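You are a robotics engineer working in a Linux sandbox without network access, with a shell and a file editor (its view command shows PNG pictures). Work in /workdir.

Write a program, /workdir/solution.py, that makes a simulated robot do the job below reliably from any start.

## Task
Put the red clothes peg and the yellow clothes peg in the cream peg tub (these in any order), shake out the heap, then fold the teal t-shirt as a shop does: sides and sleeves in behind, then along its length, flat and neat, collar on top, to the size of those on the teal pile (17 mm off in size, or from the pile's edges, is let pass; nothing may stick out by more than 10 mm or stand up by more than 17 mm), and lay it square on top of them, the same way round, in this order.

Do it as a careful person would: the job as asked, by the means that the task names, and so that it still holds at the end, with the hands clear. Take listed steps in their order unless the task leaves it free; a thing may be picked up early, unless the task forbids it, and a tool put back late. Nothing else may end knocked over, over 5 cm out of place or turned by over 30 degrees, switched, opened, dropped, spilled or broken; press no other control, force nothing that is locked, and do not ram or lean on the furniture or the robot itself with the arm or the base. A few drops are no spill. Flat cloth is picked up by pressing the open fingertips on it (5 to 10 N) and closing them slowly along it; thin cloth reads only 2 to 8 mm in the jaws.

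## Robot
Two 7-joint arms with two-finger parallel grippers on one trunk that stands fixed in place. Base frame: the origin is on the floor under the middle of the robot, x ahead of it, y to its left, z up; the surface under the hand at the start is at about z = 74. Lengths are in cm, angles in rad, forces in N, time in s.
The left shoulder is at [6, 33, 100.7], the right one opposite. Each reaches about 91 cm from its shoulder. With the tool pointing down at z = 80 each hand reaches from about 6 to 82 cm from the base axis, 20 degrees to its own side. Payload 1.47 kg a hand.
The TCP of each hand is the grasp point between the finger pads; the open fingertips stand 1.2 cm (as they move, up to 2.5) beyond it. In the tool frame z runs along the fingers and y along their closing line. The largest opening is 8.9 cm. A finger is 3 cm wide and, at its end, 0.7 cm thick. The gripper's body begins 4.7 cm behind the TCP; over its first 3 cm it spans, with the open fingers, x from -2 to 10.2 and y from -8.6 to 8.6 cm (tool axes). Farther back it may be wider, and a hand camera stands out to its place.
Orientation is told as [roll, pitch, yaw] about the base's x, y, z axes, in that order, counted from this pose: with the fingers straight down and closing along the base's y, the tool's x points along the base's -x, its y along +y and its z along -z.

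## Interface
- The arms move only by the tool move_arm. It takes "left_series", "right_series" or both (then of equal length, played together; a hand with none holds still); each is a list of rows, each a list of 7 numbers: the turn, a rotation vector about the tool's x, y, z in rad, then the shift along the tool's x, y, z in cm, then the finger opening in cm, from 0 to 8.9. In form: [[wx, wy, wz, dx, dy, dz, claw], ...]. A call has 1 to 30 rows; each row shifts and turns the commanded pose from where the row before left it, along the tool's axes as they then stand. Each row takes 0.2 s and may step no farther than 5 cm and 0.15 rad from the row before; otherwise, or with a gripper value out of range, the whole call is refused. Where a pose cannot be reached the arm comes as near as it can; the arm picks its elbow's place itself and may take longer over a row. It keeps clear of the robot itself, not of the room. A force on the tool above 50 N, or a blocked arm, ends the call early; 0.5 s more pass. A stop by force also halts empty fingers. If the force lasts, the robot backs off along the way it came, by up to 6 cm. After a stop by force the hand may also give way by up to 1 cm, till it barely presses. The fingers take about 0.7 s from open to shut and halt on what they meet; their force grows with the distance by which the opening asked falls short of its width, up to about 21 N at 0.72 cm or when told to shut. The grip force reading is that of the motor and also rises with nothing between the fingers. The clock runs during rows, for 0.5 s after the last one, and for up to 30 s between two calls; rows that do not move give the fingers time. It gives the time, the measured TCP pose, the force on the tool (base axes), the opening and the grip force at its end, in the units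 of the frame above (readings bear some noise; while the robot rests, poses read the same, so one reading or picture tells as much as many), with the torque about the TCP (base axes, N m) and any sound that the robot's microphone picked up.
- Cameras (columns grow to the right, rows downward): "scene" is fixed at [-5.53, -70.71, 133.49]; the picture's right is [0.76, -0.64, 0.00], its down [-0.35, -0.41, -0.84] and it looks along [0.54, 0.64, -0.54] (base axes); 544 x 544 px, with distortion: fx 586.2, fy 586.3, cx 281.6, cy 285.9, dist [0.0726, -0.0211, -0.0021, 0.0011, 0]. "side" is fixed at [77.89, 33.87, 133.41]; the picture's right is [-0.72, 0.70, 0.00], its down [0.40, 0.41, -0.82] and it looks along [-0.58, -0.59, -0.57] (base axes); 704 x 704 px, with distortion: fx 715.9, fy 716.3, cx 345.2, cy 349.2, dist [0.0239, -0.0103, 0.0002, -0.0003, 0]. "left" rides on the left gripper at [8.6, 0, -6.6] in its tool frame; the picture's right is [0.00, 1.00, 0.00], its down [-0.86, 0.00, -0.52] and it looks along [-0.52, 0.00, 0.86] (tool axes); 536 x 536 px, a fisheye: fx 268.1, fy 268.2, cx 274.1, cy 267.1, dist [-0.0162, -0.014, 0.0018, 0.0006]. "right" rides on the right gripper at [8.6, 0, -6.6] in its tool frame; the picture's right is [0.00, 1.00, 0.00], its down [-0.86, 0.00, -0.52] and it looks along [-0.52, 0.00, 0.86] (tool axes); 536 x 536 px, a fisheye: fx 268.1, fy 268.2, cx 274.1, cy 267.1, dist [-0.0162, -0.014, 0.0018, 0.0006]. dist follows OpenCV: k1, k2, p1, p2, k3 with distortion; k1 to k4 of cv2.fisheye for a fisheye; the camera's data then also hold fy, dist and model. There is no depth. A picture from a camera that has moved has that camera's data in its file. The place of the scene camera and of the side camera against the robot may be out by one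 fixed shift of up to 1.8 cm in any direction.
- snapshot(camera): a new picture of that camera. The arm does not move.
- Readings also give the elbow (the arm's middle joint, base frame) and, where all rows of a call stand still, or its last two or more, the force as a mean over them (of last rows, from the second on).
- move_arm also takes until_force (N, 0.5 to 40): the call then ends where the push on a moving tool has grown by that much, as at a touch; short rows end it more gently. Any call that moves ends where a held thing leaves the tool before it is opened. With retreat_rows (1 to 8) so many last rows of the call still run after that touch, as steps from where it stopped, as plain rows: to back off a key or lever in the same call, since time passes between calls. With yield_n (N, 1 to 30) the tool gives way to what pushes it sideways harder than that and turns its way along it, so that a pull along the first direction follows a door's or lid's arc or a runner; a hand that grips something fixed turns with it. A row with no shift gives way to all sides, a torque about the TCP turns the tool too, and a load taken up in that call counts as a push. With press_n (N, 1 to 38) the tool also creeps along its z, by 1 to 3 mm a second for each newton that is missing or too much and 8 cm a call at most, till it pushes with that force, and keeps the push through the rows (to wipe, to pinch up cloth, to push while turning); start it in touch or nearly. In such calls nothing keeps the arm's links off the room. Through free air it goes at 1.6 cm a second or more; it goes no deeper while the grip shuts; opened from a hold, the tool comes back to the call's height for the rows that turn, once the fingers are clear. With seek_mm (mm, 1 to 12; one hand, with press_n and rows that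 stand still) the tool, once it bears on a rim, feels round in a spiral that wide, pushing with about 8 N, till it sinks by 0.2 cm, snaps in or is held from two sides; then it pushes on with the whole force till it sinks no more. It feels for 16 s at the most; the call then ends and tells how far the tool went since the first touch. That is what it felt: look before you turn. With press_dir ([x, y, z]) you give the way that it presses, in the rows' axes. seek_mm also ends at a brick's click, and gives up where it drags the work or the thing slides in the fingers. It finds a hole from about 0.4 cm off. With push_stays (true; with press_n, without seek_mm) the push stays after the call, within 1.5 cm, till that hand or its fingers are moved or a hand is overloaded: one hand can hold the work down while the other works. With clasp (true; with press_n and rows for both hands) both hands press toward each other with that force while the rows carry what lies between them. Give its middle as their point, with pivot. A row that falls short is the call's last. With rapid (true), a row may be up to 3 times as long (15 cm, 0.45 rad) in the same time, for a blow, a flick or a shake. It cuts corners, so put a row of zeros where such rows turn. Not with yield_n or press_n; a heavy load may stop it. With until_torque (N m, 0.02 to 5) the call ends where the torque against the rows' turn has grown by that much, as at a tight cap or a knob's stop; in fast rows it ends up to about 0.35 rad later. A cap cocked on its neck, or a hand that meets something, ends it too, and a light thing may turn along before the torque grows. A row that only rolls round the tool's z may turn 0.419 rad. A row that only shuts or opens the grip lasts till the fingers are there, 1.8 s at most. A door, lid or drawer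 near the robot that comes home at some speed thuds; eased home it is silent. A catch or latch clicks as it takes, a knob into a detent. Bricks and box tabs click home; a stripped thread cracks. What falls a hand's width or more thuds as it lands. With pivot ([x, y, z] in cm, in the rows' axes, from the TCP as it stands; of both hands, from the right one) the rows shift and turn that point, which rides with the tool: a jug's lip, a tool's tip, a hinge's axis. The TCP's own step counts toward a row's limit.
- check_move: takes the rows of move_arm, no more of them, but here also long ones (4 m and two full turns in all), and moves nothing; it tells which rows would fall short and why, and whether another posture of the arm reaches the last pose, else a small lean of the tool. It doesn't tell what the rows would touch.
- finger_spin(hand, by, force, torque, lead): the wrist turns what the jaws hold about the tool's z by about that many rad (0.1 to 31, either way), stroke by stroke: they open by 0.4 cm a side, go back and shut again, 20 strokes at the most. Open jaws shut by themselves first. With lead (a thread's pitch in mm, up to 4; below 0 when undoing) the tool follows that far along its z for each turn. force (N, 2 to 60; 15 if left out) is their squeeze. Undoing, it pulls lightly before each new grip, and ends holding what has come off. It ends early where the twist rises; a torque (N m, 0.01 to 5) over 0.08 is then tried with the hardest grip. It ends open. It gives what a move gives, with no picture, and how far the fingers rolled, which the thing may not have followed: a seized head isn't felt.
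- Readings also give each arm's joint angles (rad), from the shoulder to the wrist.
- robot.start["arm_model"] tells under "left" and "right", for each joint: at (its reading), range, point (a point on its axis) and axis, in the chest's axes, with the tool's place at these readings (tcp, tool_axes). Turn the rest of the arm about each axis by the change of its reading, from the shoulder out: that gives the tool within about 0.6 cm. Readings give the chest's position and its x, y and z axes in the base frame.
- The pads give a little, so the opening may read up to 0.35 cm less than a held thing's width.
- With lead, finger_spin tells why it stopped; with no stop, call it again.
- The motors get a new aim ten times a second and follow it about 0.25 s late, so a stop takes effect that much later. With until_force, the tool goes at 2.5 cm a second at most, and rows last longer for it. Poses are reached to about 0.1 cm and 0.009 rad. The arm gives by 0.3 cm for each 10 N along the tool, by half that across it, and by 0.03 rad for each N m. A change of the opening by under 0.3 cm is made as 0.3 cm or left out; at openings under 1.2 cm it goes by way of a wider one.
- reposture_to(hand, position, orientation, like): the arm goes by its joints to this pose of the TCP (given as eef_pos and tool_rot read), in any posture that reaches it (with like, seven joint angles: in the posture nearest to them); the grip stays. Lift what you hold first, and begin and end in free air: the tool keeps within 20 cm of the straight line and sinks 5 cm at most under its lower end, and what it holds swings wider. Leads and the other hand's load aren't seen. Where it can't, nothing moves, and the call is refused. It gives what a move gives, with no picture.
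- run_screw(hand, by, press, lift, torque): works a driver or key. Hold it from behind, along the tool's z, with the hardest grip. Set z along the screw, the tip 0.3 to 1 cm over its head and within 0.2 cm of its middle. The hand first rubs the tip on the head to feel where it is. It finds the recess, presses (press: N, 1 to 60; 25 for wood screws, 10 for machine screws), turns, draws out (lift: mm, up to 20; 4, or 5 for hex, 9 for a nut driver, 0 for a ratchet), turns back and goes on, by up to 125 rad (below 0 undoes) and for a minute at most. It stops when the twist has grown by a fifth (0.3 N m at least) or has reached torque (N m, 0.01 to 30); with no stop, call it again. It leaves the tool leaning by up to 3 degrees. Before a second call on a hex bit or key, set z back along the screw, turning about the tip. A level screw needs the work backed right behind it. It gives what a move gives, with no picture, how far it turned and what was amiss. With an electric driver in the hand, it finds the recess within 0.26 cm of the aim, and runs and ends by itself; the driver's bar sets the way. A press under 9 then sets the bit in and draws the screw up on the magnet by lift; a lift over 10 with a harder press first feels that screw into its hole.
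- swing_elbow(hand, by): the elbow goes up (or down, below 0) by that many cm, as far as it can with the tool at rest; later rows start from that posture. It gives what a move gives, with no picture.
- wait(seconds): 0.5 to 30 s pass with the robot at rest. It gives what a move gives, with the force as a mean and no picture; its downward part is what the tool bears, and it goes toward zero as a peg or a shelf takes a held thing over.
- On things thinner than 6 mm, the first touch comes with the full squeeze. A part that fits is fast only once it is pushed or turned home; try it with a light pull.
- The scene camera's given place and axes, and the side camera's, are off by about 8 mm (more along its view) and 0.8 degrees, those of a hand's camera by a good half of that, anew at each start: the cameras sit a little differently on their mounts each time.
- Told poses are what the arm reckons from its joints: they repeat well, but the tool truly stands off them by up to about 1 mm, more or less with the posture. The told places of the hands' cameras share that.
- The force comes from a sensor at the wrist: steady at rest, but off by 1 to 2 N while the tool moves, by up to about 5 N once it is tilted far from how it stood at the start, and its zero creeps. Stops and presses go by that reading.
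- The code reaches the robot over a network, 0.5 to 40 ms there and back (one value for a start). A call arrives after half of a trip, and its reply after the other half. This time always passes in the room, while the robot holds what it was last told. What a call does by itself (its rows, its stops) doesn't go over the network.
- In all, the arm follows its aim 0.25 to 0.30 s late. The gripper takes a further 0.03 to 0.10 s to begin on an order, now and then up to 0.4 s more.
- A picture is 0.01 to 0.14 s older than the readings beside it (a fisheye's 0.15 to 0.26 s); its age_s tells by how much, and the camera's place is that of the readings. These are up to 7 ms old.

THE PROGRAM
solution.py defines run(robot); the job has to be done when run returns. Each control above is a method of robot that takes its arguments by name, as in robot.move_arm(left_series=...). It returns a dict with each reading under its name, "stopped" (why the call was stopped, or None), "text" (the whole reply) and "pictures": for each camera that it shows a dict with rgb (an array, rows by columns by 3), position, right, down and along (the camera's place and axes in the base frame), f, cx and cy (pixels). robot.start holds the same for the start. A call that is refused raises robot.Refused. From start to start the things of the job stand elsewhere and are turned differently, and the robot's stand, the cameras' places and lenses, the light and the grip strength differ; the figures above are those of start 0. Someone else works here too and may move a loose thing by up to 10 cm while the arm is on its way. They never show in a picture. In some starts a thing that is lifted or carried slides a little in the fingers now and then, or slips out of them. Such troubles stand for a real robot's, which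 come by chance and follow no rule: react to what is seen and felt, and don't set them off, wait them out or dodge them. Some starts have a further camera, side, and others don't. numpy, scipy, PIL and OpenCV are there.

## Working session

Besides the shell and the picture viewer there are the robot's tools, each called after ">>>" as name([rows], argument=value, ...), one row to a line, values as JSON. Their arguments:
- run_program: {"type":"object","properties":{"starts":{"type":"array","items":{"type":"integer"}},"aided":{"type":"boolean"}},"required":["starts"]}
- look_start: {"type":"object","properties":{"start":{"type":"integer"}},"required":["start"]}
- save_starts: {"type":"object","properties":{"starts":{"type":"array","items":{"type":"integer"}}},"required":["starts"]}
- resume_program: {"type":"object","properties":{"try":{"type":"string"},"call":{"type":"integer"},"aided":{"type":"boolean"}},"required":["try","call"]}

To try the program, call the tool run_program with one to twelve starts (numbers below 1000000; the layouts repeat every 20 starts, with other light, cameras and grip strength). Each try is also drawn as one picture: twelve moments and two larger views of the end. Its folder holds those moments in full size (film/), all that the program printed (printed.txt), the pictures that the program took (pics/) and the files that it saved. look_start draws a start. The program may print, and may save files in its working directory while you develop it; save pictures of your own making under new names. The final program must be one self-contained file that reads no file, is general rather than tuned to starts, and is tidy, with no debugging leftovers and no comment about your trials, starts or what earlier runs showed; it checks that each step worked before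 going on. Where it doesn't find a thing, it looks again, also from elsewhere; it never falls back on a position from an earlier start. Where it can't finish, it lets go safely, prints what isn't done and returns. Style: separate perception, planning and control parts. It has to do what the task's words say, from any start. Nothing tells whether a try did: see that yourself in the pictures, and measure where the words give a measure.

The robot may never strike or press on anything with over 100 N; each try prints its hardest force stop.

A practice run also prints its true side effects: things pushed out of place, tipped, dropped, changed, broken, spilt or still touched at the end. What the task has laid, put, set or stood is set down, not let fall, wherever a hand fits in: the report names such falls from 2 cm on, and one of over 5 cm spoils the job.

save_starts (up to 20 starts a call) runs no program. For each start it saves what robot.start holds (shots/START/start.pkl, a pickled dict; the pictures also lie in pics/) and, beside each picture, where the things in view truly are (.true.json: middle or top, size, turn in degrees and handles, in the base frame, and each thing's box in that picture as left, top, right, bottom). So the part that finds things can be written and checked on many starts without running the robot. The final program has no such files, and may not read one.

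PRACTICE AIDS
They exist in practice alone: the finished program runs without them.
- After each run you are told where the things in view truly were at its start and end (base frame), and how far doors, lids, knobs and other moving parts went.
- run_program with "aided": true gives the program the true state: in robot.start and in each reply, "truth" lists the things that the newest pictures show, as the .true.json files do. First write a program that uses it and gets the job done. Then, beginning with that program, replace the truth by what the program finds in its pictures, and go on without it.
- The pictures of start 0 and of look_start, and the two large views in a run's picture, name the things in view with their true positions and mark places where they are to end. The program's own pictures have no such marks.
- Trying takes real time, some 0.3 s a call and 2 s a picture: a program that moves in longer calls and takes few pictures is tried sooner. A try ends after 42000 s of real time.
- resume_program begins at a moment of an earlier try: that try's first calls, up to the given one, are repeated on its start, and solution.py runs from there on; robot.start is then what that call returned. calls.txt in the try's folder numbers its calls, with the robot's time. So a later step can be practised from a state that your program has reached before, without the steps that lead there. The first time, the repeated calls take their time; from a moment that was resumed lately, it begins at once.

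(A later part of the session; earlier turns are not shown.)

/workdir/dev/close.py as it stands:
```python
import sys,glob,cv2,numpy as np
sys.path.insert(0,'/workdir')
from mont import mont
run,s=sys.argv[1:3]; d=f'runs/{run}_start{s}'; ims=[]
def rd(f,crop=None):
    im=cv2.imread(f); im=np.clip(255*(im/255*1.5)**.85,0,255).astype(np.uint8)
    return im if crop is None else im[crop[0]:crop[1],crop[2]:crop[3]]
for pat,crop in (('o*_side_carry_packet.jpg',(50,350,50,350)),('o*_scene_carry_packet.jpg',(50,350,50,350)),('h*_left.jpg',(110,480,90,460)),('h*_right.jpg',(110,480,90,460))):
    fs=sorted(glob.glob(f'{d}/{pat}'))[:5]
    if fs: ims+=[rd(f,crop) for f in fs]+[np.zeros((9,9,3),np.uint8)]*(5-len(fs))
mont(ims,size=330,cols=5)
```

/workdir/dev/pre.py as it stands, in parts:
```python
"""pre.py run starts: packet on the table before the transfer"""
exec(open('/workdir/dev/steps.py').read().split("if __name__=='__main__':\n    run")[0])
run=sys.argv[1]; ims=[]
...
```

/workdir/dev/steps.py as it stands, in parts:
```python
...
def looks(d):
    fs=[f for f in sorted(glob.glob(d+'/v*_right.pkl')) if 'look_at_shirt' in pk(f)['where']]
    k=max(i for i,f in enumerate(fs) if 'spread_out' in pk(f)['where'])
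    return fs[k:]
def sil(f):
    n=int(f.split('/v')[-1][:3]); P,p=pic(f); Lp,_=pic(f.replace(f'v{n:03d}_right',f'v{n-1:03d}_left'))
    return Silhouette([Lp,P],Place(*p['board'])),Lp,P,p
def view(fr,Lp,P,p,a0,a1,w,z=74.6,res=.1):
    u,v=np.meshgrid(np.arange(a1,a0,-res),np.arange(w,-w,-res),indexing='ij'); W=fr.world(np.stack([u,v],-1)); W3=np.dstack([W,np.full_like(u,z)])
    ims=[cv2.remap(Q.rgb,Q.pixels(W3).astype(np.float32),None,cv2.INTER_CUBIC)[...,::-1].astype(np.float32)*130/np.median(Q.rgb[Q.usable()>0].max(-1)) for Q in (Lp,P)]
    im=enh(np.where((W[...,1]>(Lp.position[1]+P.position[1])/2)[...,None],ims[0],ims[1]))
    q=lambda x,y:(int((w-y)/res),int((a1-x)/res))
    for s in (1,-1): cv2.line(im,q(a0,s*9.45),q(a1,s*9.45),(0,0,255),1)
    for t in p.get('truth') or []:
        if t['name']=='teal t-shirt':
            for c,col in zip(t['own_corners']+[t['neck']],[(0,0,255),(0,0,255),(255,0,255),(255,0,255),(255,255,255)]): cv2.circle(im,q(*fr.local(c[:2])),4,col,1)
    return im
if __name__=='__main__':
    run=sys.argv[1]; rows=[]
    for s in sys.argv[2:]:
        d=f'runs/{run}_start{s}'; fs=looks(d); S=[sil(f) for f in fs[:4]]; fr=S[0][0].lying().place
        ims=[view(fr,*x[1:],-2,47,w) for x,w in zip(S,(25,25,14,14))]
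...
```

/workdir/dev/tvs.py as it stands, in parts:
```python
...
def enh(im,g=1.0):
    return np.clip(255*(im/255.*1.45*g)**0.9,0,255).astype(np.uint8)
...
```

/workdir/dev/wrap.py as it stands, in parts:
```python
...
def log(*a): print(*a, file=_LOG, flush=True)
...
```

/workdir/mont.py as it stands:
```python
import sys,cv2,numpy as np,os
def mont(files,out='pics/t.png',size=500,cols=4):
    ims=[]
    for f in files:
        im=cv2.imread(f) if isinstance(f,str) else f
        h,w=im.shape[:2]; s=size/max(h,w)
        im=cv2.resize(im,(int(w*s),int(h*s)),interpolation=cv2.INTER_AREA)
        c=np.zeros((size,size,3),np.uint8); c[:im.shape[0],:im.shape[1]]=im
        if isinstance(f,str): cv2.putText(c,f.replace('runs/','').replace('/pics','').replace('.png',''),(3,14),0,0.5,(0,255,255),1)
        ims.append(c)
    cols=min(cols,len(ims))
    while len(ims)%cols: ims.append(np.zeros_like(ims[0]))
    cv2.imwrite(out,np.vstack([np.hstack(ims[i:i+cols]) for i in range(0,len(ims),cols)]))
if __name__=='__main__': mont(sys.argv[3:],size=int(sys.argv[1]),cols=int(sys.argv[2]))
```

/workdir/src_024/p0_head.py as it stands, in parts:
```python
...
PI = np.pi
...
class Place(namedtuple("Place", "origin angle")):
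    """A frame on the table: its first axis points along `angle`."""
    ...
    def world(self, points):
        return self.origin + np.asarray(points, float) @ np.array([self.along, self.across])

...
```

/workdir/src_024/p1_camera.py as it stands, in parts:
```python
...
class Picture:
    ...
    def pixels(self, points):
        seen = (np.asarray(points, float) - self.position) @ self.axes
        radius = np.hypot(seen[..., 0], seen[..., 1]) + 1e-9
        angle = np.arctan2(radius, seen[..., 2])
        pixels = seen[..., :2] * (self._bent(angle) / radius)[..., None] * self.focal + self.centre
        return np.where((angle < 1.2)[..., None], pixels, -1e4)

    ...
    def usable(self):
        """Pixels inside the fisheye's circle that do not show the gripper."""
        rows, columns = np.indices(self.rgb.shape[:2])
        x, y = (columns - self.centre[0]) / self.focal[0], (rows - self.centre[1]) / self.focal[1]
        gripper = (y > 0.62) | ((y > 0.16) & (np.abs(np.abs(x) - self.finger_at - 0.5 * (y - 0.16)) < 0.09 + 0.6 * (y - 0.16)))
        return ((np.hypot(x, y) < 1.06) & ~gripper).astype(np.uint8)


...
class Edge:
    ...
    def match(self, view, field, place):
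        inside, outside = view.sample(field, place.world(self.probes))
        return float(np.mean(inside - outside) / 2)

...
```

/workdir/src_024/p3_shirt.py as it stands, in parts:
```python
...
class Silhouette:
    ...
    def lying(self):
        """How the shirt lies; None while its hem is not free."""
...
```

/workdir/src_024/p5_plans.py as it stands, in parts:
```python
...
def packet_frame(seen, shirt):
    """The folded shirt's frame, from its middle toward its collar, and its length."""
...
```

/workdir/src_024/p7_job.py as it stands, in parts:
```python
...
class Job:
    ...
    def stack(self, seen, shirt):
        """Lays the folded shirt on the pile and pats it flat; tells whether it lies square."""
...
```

```bash
cd /workdir; cat > dev/rt.py <<'E'
import sys,re,collections
for s in sys.argv[2:]:
    T=collections.OrderedDict(); last=0; tot=0
    for l in open(f'runs/{sys.argv[1]}_start{s}/log.txt'):
        m=re.match(r'#(\d+) t=([\d.]+) rt=(\d+) (?:n=\d+ )?(\S+)',l)
        if m:
            k=m[4]; a=T.setdefault(k,[0,0]); a[0]+=int(m[3]); a[1]+=float(m[2])-last; last=float(m[2]); tot+=int(m[3])
        if l.startswith('END'): end=l.strip()
    print(s,end,'in moves',tot,' '.join(f'{k}:{a[0]}/{a[1]:.0f}' for k,a in T.items()))
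E
python dev/rt.py 024 113 100 117 111; nproc; uptime; grep -E "^#" runs/024_start113/log.txt | sed -n '42,200p' | awk '{print $1,$2,$3,$4,$5}' | grep -v snap | tr '\n' ';'
```

```text
113 END 9036 in moves 8697 survey:19/8 survey/look_at_board:6/3 put_pegs_away/put_peg_away:16/7 put_peg_away/pick_peg:43/16 put_peg_away/set_peg_down:52/15 spread_out/look_at_shirt:152/8 reposture:93/17 shake_out/take_up:927/12 spread_out/shake_out:1780/17 turn_round/take_up:336/8 turn_round/lay_down:342/6 turn_round/look_at_shirt:10/2 lay_by_hem/take_up:430/8 lay_by_hem/lay_down:558/7 fold/fold_over:1910/32 fold_over/look_at_shirt:33/7 look_at_pile/look_at_board:29/6 stack/push_board:45/7 trace_pile/trace_pile:46/9 stack/look_at_shirt:8/2 carry_packet/carry_packet:1724/19 carry_packet/look_at_board:20/3 stack:7/2 put_board_back/push_board:111/6
100 END 7856 in moves 7542 survey:18/8 survey/look_at_board:6/3 put_pegs_away/put_peg_away:37/12 put_peg_away/pick_peg:42/16 put_peg_away/set_peg_down:48/15 spread_out/look_at_shirt:42/8 reposture:51/10 shake_out/take_up:383/8 spread_out/shake_out:2051/17 lay_by_hem/take_up:317/8 lay_by_hem/lay_down:290/6 fold/fold_over:2199/31 fold_over/look_at_shirt:41/7 look_at_pile/look_at_board:27/4 stack/push_board:56/7 trace_pile/trace_pile:58/9 stack/look_at_shirt:14/2 carry_packet/carry_packet:1623/19 carry_packet/look_at_board:15/2 stack:8/1 put_board_back/push_board:203/7 put_board_back/look_at_board:13/2
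117 END 9013 in moves 8866 survey:22/10 survey/look_at_board:6/3 put_pegs_away/put_peg_away:17/7 put_peg_away/pick_peg:42/16 put_peg_away/set_peg_down:59/18 spread_out/look_at_shirt:34/8 reposture:33/6 shake_out/take_up:2778/12 spread_out/shake_out:3041/16 lay_by_hem/take_up:306/8 lay_by_hem/lay_down:302/6 fold/fold_over:2063/33 fold_over/look_at_shirt:113/6 look_at_pile/look_at_board:11/3 stack/push_board:39/7
111 END 9061 in moves 8719 survey:27/9 survey/look_at_board:10/4 put_pegs_away/put_peg_away:17/8 put_peg_away/pick_peg:35/16 put_peg_away/set_peg_down:51/17 spread_out/look_at_shirt:53/11 reposture:60/13 shake_out/take_up:921/13 spread_out/shake_out:1792/17 turn_round/take_up:332/8 turn_round/lay_down:339/5 turn_round/look_at_shirt:13/2 lay_by_hem/take_up:1025/18 lay_by_hem/lay_down:1105/14 fold/fold_over:1696/34 fold_over/look_at_shirt:43/8 look_at_pile/look_at_board:36/6 stack/push_board:61/8 trace_pile/trace_pile:24/5 stack/look_at_shirt:10/2 carry_packet/carry_packet:1069/12
2
 03:26:09 up 1 day,  1:35,  0 users,  load average: 0.10, 0.09, 0.03
#42 t=44.8 rt=8 n=6 put_peg_away/set_peg_down;#43 t=45.7 rt=5 n=1 put_peg_away/set_peg_down;#44 t=46.9 rt=3 n=3 put_peg_away/set_peg_down;#45 t=49.0 rt=6 n=4 put_pegs_away/put_peg_away;#47 t=51.8 rt=8 n=7 spread_out/look_at_shirt;#48 t=54.6 rt=9 reposture right;#52 t=56.7 rt=44 n=6 shake_out/take_up;#53 t=64.3 rt=425 n=7 shake_out/take_up;#54 t=67.0 rt=458 n=11 shake_out/take_up;#56 t=71.7 rt=800 n=12 spread_out/shake_out;#58 t=77.6 rt=550 n=29 spread_out/shake_out;#60 t=81.8 rt=322 n=18 spread_out/shake_out;#62 t=83.8 rt=108 n=5 spread_out/shake_out;#64 t=86.2 rt=17 n=9 spread_out/look_at_shirt;#65 t=87.3 rt=5 reposture left;#66 t=88.5 rt=5 reposture right;#70 t=91.3 rt=33 n=10 turn_round/take_up;#71 t=93.2 rt=121 n=7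 turn_round/take_up;#72 t=96.5 rt=182 n=13 turn_round/take_up;#74 t=99.7 rt=190 n=13 turn_round/lay_down;#76 t=102.7 rt=152 n=8 turn_round/lay_down;#78 t=104.8 rt=10 n=7 turn_round/look_at_shirt;#79 t=106.0 rt=6 reposture left;#83 t=108.1 rt=27 n=7 lay_by_hem/take_up;#84 t=110.1 rt=120 n=7 lay_by_hem/take_up;#85 t=114.2 rt=283 n=18 lay_by_hem/take_up;#87 t=119.2 rt=339 n=18 lay_by_hem/lay_down;#89 t=121.5 rt=219 n=8 lay_by_hem/lay_down;#91 t=123.9 rt=127 n=9 spread_out/look_at_shirt;#92 t=125.4 rt=10 reposture left;#93 t=126.7 rt=10 reposture right;#97 t=129.2 rt=57 n=8 fold/fold_over;#98 t=131.1 rt=156 n=7 fold/fold_over;#99 t=134.0 rt=248 n=11 fold/fold_over;#101 t=136.9 rt=222 n=8 fold/fold_over;#103 t=138.9 rt=11 n=7 fold_over/look_at_shirt;#104 t=141.1 rt=13 reposture left;#105 t=143.0 rt=12 reposture right;#109 t=145.4 rt=58 n=8 fold/fold_over;#110 t=147.3 rt=270 n=7 fold/fold_over;#111 t=150.1 rt=217 n=11 fold/fold_over;#113 t=153.1 rt=115 n=8 fold/fold_over;#115 t=155.6 rt=8 n=6 fold_over/look_at_shirt;#116 t=157.2 rt=6 reposture left;#120 t=160.2 rt=30 n=11 fold/fold_over;#121 t=162.7 rt=149 n=7 fold/fold_over;#122 t=166.3 rt=266 n=15 fold/fold_over;#124 t=169.3 rt=122 n=8 fold/fold_over;#126 t=172.1 rt=14 n=10 fold_over/look_at_shirt;#127 t=173.3 rt=10 reposture left;#131 t=176.1 rt=11 n=6 look_at_pile/look_at_board;#134 t=179.2 rt=12 n=11 stack/push_board;#135 t=182.3 rt=25 n=13 stack/push_board;#136 t=183.5 rt=8 n=3 stack/push_board;#137 t=186.6 rt=18 n=9 look_at_pile/look_at_board;#140 t=189.1 rt=11 n=8 trace_pile/trace_pile;#143 t=191.3 rt=10 n=8 trace_pile/trace_pile;#146 t=192.8 rt=8 n=3 stack/look_at_shirt;#147 t=194.0 rt=7 reposture left;#151 t=196.2 rt=46 n=7 carry_packet/carry_packet;#152 t=198.3 rt=237 n=8 carry_packet/carry_packet;#157 t=201.9 rt=487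 n=14 carry_packet/carry_packet;#162 t=205.9 rt=407 n=16 carry_packet/carry_packet;#167 t=209.9 rt=456 n=16 carry_packet/carry_packet;#172 t=212.6 rt=91 n=6 carry_packet/carry_packet;#177 t=215.8 rt=20 n=9 carry_packet/look_at_board;#180 t=217.3 rt=7 n=3 stack;#181 t=219.5 rt=13 n=8 trace_pile/trace_pile;#184 t=221.7 rt=12 n=8 trace_pile/trace_pile;#187 t=224.6 rt=14 n=10 put_board_back/push_board;#188 t=227.7 rt=97 n=13 put_board_back/push_board;
```

```bash
cd /workdir; cat src/p2_things.py
```

```text
# ---------------------------------------------------------------------------
# Perception: pegs, tub, board and pile
# ---------------------------------------------------------------------------

WORK_X, WORK_Y = (20, 80), (-82, 10)
Pile = namedtuple("Pile", "place length width")


def box_around(points):
    """Smallest rectangle round the points: its frame (first axis along the long side), length and width."""
    corners = cv2.boxPoints(cv2.minAreaRect(points.astype(np.float32))).astype(float)
    short, long = sorted((corners[1] - corners[0], corners[2] - corners[1]), key=np.linalg.norm)
    return Place(corners.mean(0), heading(long)), np.linalg.norm(long), np.linalg.norm(short)


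def cloth_patches(view, least_area=40):
    """Teal patches with the print on them filled in."""
    teal = view.coloured("teal")
    yellow = view.coloured("yellow", 0.1)
    cloth = teal | (yellow & view.grown(view.grown(teal, 2.2), -2.2))
    patches = []
    for patch in view.patches(view.grown(view.grown(cloth, 0.3), -0.3), least_area):
        for hole in view.patches(~patch, 0)[1:]:
            if view.area(hole) < 3 or yellow[hole].mean() > 0.3:
                patch = patch | hole
        patches.append(patch)
    return patches


def find_peg(picture, colour, floor=BOARD_TOP):
    """The peg's frame, first axis along it; None if it is not in view."""
    view = TopView(picture, floor + 0.6 * PEG_HEIGHT, WORK_X, WORK_Y, 0.1)
    mask = view.coloured(colour)
    for patch in cloth_patches(view):
        mask &= ~patch
    for patch in view.patches(view.grown(view.grown(mask, 0.6), -0.6), 3.0):
        points = view.points[patch]
        _, length, width = box_around(points)
        if abs(length - PEG_LENGTH) < 1.8 and width < 3.6:
            frame = Place(points.mean(0), heading(np.linalg.svd(points - points.mean(0), full_matrices=False)[2][0]))
            along = frame.local(points)[:, 0]
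            return Place(frame.world([(along.min() + along.max()) / 2, 0]), frame.angle)
    return None


def find_tub(picture):
    """The tub's frame, from the bright line of its square rim; None if it is not in view."""
    view = TopView(picture, BOARD_TOP + TUB_HEIGHT, WORK_X, WORK_Y)
    pale = view.rgb.min(-1)
    ridge = cv2.morphologyEx(pale, cv2.MORPH_TOPHAT, cv2.getStructuringElement(cv2.MORPH_ELLIPSE, (9, 9)))
    ridge = cv2.GaussianBlur(np.minimum(ridge, 0.15) * (pale > 0.6) * view.seen, (0, 0), 1.0)
    half, steps = TUB_SIDE / 2 - 0.15, np.linspace(-3.4, 3.4, 18)
    sides = np.array([Place(np.zeros(2), k * PI / 2).world([(half, s) for s in steps]) for k in range(4)])

    def support(place):
        return np.sqrt(view.sample(ridge, place.world(sides)).mean(1)).mean()

    guesses = []
    for angle in np.arange(0, PI / 2, 0.07):
        score = 0
        for side in Place(np.zeros(2), angle).world(sides):
            kernel = np.zeros((91, 91), np.float32)
            kernel[tuple(np.round(side / view.cell + 45).astype(int).T)] = 1 / len(side)
            score = score + np.sqrt(np.maximum(cv2.filter2D(ridge, -1, kernel), 0))
        guesses.append(Place(view.points[np.unravel_index(score.argmax(), score.shape)], angle))
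    place = refined(max(guesses, key=support), lambda place: -support(place), 0.3, 0.04)
    return place if support(place) > 0.17 else None


def peg_in_tub(picture, tub, colour):
    view = TopView(picture, BOARD_TOP + TUB_FLOOR + 0.6 * PEG_HEIGHT, WORK_X, WORK_Y)
    inside = np.abs(tub.local(view.points)).max(-1) < TUB_SIDE / 2 - 0.8
    return view.area(view.coloured(colour, 0.1) & inside) > 1.0


def find_board(picture):
    """The board's frame, first axis along its short side and away from the robot; None if it is not in view."""
    view = TopView(picture, BOARD_TOP, WORK_X, WORK_Y)
    wood = view.grown(view.grown(view.coloured("wood"), -0.3), 0.3)
    bare = (view.rgb.min(-1) > 0.86 * view.rgb.max(-1)) & view.seen
    field = cv2.GaussianBlur(wood.astype(np.float32) - bare, (0, 0), 2)
    rim = Edge([BOARD_CORNERS[k % 4] for k in range(5)], margin=0.5)
    place = rim.search(view, field, np.arange(-PI / 2, PI / 2, 0.04))
    return place if rim.match(view, field, place) > 0.3 else None


def find_pile(picture, board, top=PILE_TOP):
    """The pile on the board, its frame pointing to the collar (the print is nearer the other end); None if not seen."""
    view = TopView(picture, top - 1.2, WORK_X, (-85, 40))
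    for patch in cloth_patches(view, 250):
        place, length, width = box_around(view.points[patch])
        if distance(place.origin, board.origin) < 16 and length < 30:
            on_print = view.points[patch & view.coloured("yellow")]
            if len(on_print) and place.local(on_print.mean(0))[0] > 0:
                place = Place(place.origin, wrapped(place.angle + PI))
            return Pile(place, length, width)
    return None


def pile_outline(pictures, pile, top):
    """The outline that pictures taken from above the pile's corners agree on, and so free of parallax."""
    x, y = pile.place.origin
    views = [TopView(picture, top - 2.2, (x - 20, x + 20), (y - 18, y + 18), 0.1) for picture in pictures]
    masks = [(cloth_patches(view, 250) or [~view.seen])[0] | ~view.seen for view in views]
    return views[0].outline(np.all(masks, 0) & np.any([view.seen for view in views], 0))


def squared_up(pile, outline):
    """The pile with its frame and size fitted to the straight sides of its outline."""
    along, across = pile.place.local(outline).T
    beside = np.abs(along) < 0.3 * pile.length
    (slope_a, left), (slope_b, right) = (np.polyfit(along[side], across[side], 1) for side in (beside & (across > 0), beside & (across < 0)))
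    frame = Place(pile.place.world([0, (left + right) / 2]), pile.place.angle + (slope_a + slope_b) / 2)
    along, across = frame.local(outline).T
    near, far = np.median(along[(along < 0) & (np.abs(across) < 0.3 * pile.width)]), along.max()
    return Pile(Place(frame.world([(near + far) / 2, 0]), frame.angle), far - near, left - right)


def overhang(outline, pile):
    """How far an outline reaches beyond the pile's edges at most."""
    return float((np.abs(pile.place.local(outline)) - np.array([pile.length, pile.width]) / 2).max())


def find_basin(picture):
    """Points along the rim of the pink washing tub; none if it is not in view."""
    view = TopView(picture, TABLE + BASIN_HEIGHT, (20, 90), (-10, 60), 0.3)
    patches = view.patches(view.coloured("pink"), 30)
    return view.outline(patches[0]) if patches else np.empty((0, 2))
```

```bash
cd /workdir; cat > dev/hmap2.py <<'E'
"""hmap2.py run stage starts: stereo height map on the table (stage 0..3)"""
exec(open('/workdir/dev/steps.py').read().split("if __name__=='__main__':\n    run")[0])
run,stage=sys.argv[1],int(sys.argv[2]); ims=[]; ims2=[]
for s in sys.argv[3:]:
    d=f'runs/{run}_start{s}'; fs=looks(d); sh=sil(fs[0])[0].lying().place; S,Lp,P,p=sil(fs[stage])
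    fr=packet_frame(S,sh)[0] if stage==3 else Place(sh.world([32,0]),sh.angle+PI); res=.08; h=14 if stage else 24; res=h/175
    u,v=np.meshgrid(np.arange(h,-h,-res),np.arange(h,-h,-res),indexing='ij'); w=fr.world(np.stack([u,v],-1)); zs=np.arange(74,79.5,.1); C=[]; Ps=[Lp,P]
    G=[np.log(cv2.GaussianBlur(P.rgb.astype(np.float32).mean(-1),(0,0),.9)+8) for P in Ps]
    for z in zs:
        I=[cv2.remap(g,P.pixels(np.dstack([w,np.full_like(u,z)])).astype(np.float32),None,cv2.INTER_LINEAR) for P,g in zip(Ps,G)]
        I=[i-cv2.GaussianBlur(i,(0,0),.9/res) for i in I]; B=lambda x:cv2.GaussianBlur(x,(0,0),.7/res)
        C.append(B(I[0]*I[1])/np.sqrt(B(I[0]**2)*B(I[1]**2)+1e-9))
    C=np.array(C); H=zs[C.argmax(0)]; q=C.max(0)
    im=cv2.applyColorMap(np.clip((H-74.5)/4.5*255,0,255).astype(np.uint8),cv2.COLORMAP_JET); im[q<.5]=0
    t=[t for t in p.get('truth') or [] if t['name']=='teal t-shirt']
    cv2.putText(im,f"{s} {t and t[0]['top_z']}",(3,22),0,.8,(255,255,255),2); ims.append(im)
    ims2.append(enh(cv2.remap(P.rgb,P.pixels(np.dstack([w,np.full_like(u,76.5)])).astype(np.float32),None,cv2.INTER_CUBIC)[...,::-1].copy(),130/np.median(P.rgb[P.usable()>0].max(-1))))
mont(ims+ims2,size=270,cols=len(ims))
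E
python dev/hmap2.py 024 2 113 104 100 111 109 117; cp pics/t.png pics/t2.png; python dev/hmap2.py 024 3 113 104 100 111 109 117; python -c "
import cv2,numpy as np
cv2.imwrite('pics/t.png',np.vstack([cv2.imread('pics/t2.png'),cv2.imread('pics/t.png')]))"; grep -h "until_force=8" runs/019_start*/log.txt runs/017_start*/log.txt | awk '{print $6,$7,$8,$11}' | cut -c1-60 | head -30 | tr '\n' ';'
```

```text
R[45.1, -35.4, 82.2] 1.2];R[48.0, -35.7, 82.2] 1.5];R[46.6, -46.8, 82.2] 4.7];R[43.6, -46.3, 82.2] 3.2];R[43.9, -33.1, 82.2] 3.5];R[46.9, -33.0, 82.1] 2.6];R[47.1, -44.0, 82.2] 3.0];R[44.0, -44.2, 82.2] 3.7];R[44.4, -33.1, 82.2] 3.0];R[47.6, -33.1, 82.2] 3.0];R[47.2, -44.4, 82.2] 4.7];R[44.2, -44.2, 82.3] 3.8];R[42.6, -33.2, 82.3] 2.7];R[45.6, -32.8, 82.2] 3.6];R[46.9, -43.7, 82.2] 4.2];R[43.8, -44.2, 82.2] 4.0];R[44.3, -33.1, 82.1] 1.8];R[47.3, -33.0, 82.0] 1.6];R[47.8, -44.1, 82.3] 6.3];R[44.8, -44.3, 82.3] 6.0];R[43.9, -33.4, 82.2] 3.7];R[47.0, -33.4, 82.2] 3.1];R[47.2, -44.6, 82.2] 5.1];R[44.2, -44.6, 82.3] 4.0];R[44.5, -33.0, 82.2] 4.7];R[47.5, -33.0, 82.2] 4.5];R[47.5, -44.1, 82.2] 5.2];R[44.4, -44.2, 82.3] 4.4];R[44.0, -34.6, 82.2] 2.1];R[47.1, -34.6, 82.1] 1.6];
```

View /workdir/pics/t.png

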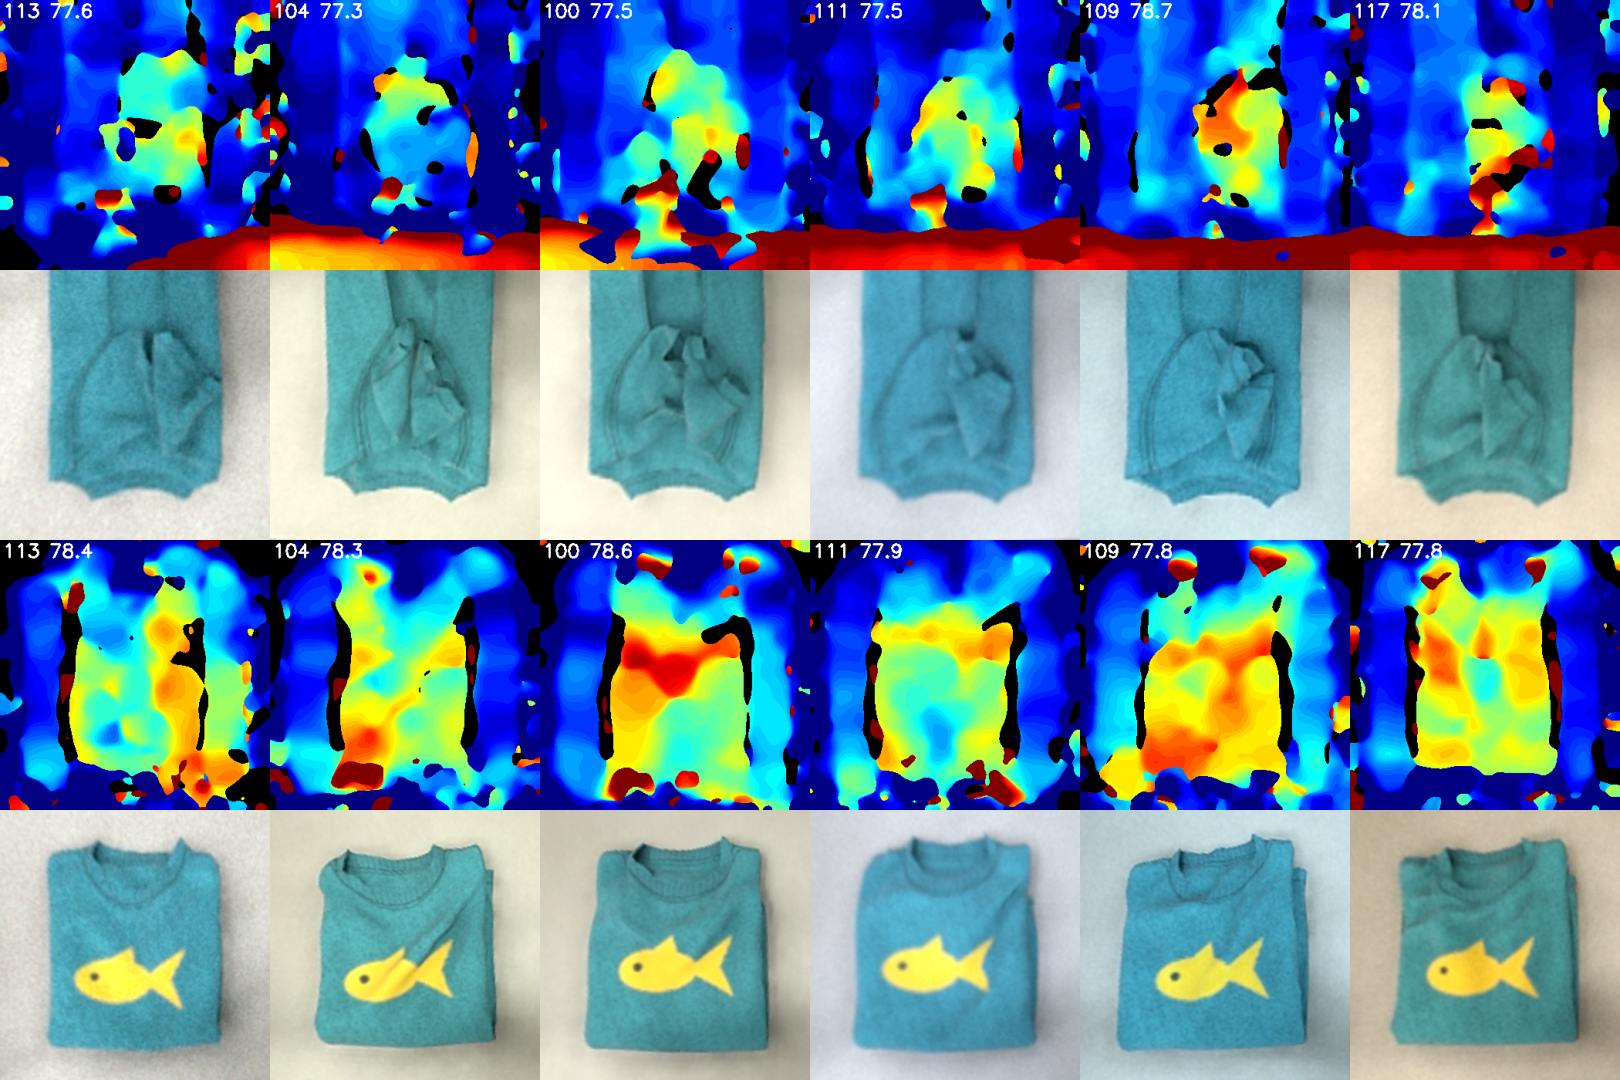

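```bash
cd /workdir; cat > dev/tuck.py <<'E'
import re,glob,numpy as np,ast
for d in sorted(glob.glob('runs/0[12][57914]_start*')):
    try: L=open(d+'/log.txt').read().split('\n')
    except: continue
    R=[(l.split()[3],ast.literal_eval(l[l.index('{'):])) for l in L if 'snap right' in l and 'top_z' in l and 'own_corners' in l]
    k=[i for i,(w,t) in enumerate(R) if w.startswith('fold_over')]
    if len(k)<3: continue
    t=R[k[0]-1][1]; c=np.array(t['own_corners'])[:,:2]; m=c[:2].mean(0); a=np.array(t['neck'][:2])-m; a/=np.linalg.norm(a); v=(c[2:]-m)@np.array([a[1],-a[0]])
    print(d[5:].replace('start',''),np.sort(v).round(0),[R[i][1]['top_z'] for i in [k[0]-1]+k[:3]],sorted(set(t['top_z'] for w,t in R[k[2]:] if t['top_z']>81),key=[t['top_z'] for w,t in R[k[2]:]].index))
E
python dev/tuck.py
```

```text
015_1 [-17.  16.] [76.3, 77.0, 77.6, 78.0] [82.5]
015_13 [-15.  14.] [77.4, 78.2, 78.1, 79.0] [83.0]
015_15 [-17.  15.] [77.4, 78.1, 78.0, 77.7] [82.7]
015_16 [-15.  16.] [77.3, 78.2, 78.2, 78.4] [82.8]
015_17 [-17.  14.] [76.7, 77.2, 77.4, 77.8] [82.5, 82.4]
015_8 [-22.  23.] [76.1, 77.0, 77.5, 77.9] [82.7]
017_100 [-17.  23.] [76.8, 76.8, 77.6, 78.5] [82.6, 82.1]
017_102 [-16.  23.] [77.0, 77.0, 77.9, 78.1] [82.6]
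017_103 [-23.  23.] [76.1, 76.3, 77.8, 77.9] [82.6]
017_104 [-17.  22.] [76.5, 77.4, 78.4, 77.9] [82.3, 81.9]
017_106 [-23.  23.] [76.6, 77.2, 77.1, 77.4] [82.1]
017_107 [-15.  22.] [77.3, 77.3, 77.3, 77.8] [82.3]
017_109 [-16.  23.] [76.9, 76.9, 77.9, 78.4] [82.3, 82.1]
017_110 [-13.  23.] [76.2, 76.2, 77.2, 77.8] [82.4, 82.3]
017_112 [-16.  24.] [77.6, 77.6, 78.4, 78.0] [82.5, 82.3]
017_113 [-15.  23.] [77.0, 77.0, 76.1, 76.8] [82.5, 82.3]
017_118 [-16.  24.] [76.6, 76.6, 77.8, 77.5] [82.3, 82.2]
017_119 [-17.  23.] [77.1, 77.1, 78.6, 78.1] [82.9]
019_101 [-14.  21.] [76.8, 77.7, 79.8, 77.9] [83.6, 82.4]
019_102 [-18.  22.] [76.8, 77.7, 78.0, 77.7] [82.6, 82.3]
019_104 [-17.  17.] [76.8, 77.4, 77.2, 77.9] [82.4, 82.1]
019_105 [-16.  20.] [77.3, 77.3, 77.5, 77.7] [82.4, 82.2]
019_108 [-15.  21.] [77.3, 77.4, 77.7, 78.1] [82.4, 82.1]
019_111 [-13.  23.] [76.6, 76.6, 77.7, 78.2] [82.6]
019_112 [-17.  23.] [77.2, 77.2, 77.6, 78.5] [82.7, 82.4]
019_113 [-16.  23.] [77.0, 77.0, 77.6, 77.6] [82.3, 82.1]
019_114 [-16.  23.] [76.8, 76.7, 78.3, 78.0] []
019_115 [-17.  23.] [77.0, 77.0, 78.3, 79.6] [83.1]
019_116 [-17.  23.] [77.2, 77.3, 79.6, 78.6] [83.0]
019_117 [-15.  22.] [76.7, 76.7, 77.6, 77.9] [82.9, 82.7]
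021_100 [-16.  21.] [77.3, 77.4, 77.7, 78.1] [82.5]
021_101 [-16.  23.] [76.7, 77.0, 77.7, 78.0] [82.3]
021_102 [-18.  17.] [77.1, 77.2, 78.7, 80.1] [82.6]
021_104 [-18.  21.] [77.0, 77.1, 78.9, 78.1] [82.4]
021_105 [-15.  23.] [76.9, 77.1, 77.4, 78.0] [82.4]
021_108 [-15.  22.] [76.4, 77.0, 77.6, 78.9] [83.0]
021_109 [-15.  22.] [76.6, 77.3, 77.6, 78.1] [82.2]
021_110 [-16.  23.] [76.9, 76.9, 78.4, 77.9] [82.3]
021_111 [-15.  19.] [76.7, 77.6, 77.8, 78.0] [82.6]
021_112 [-19.  22.] [77.4, 77.4, 78.5, 78.7] [82.2]
021_113 [-15.  22.] [76.5, 76.5, 77.2, 78.0] [82.2]
021_117 [-16.  23.] [78.0, 78.0, 78.2, 78.1] [82.6]
024_100 [-15.  23.] [77.2, 77.5, 77.5, 78.6] [83.4]
024_101 [-16.  21.] [76.7, 77.5, 77.5, 78.0] [82.9]
024_102 [-16.  18.] [76.5, 77.3, 78.8, 78.2] [83.7]
024_104 [-17.  17.] [77.1, 77.0, 77.3, 78.3] [83.3]
024_105 [-16.  23.] [77.2, 77.2, 77.8, 77.9] [83.8]
024_108 [-17.  23.] [77.4, 77.4, 78.1, 77.9] []
024_109 [-15.  23.] [76.5, 76.8, 78.7, 77.8] []
024_110 [-16.  22.] [77.1, 77.1, 77.6, 79.7] [85.3]
024_111 [-15.  23.] [77.0, 77.0, 77.5, 77.9] []
024_112 [-16.  22.] [77.3, 77.6, 77.9, 77.9] []
024_113 [-14.  24.] [76.8, 76.8, 77.6, 78.4] [83.2]
024_117 [-16.  23.] [76.6, 77.0, 78.1, 77.8] []
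```

```bash
cd /workdir; python dev/close.py 024 100
```

```text
(no output)
```

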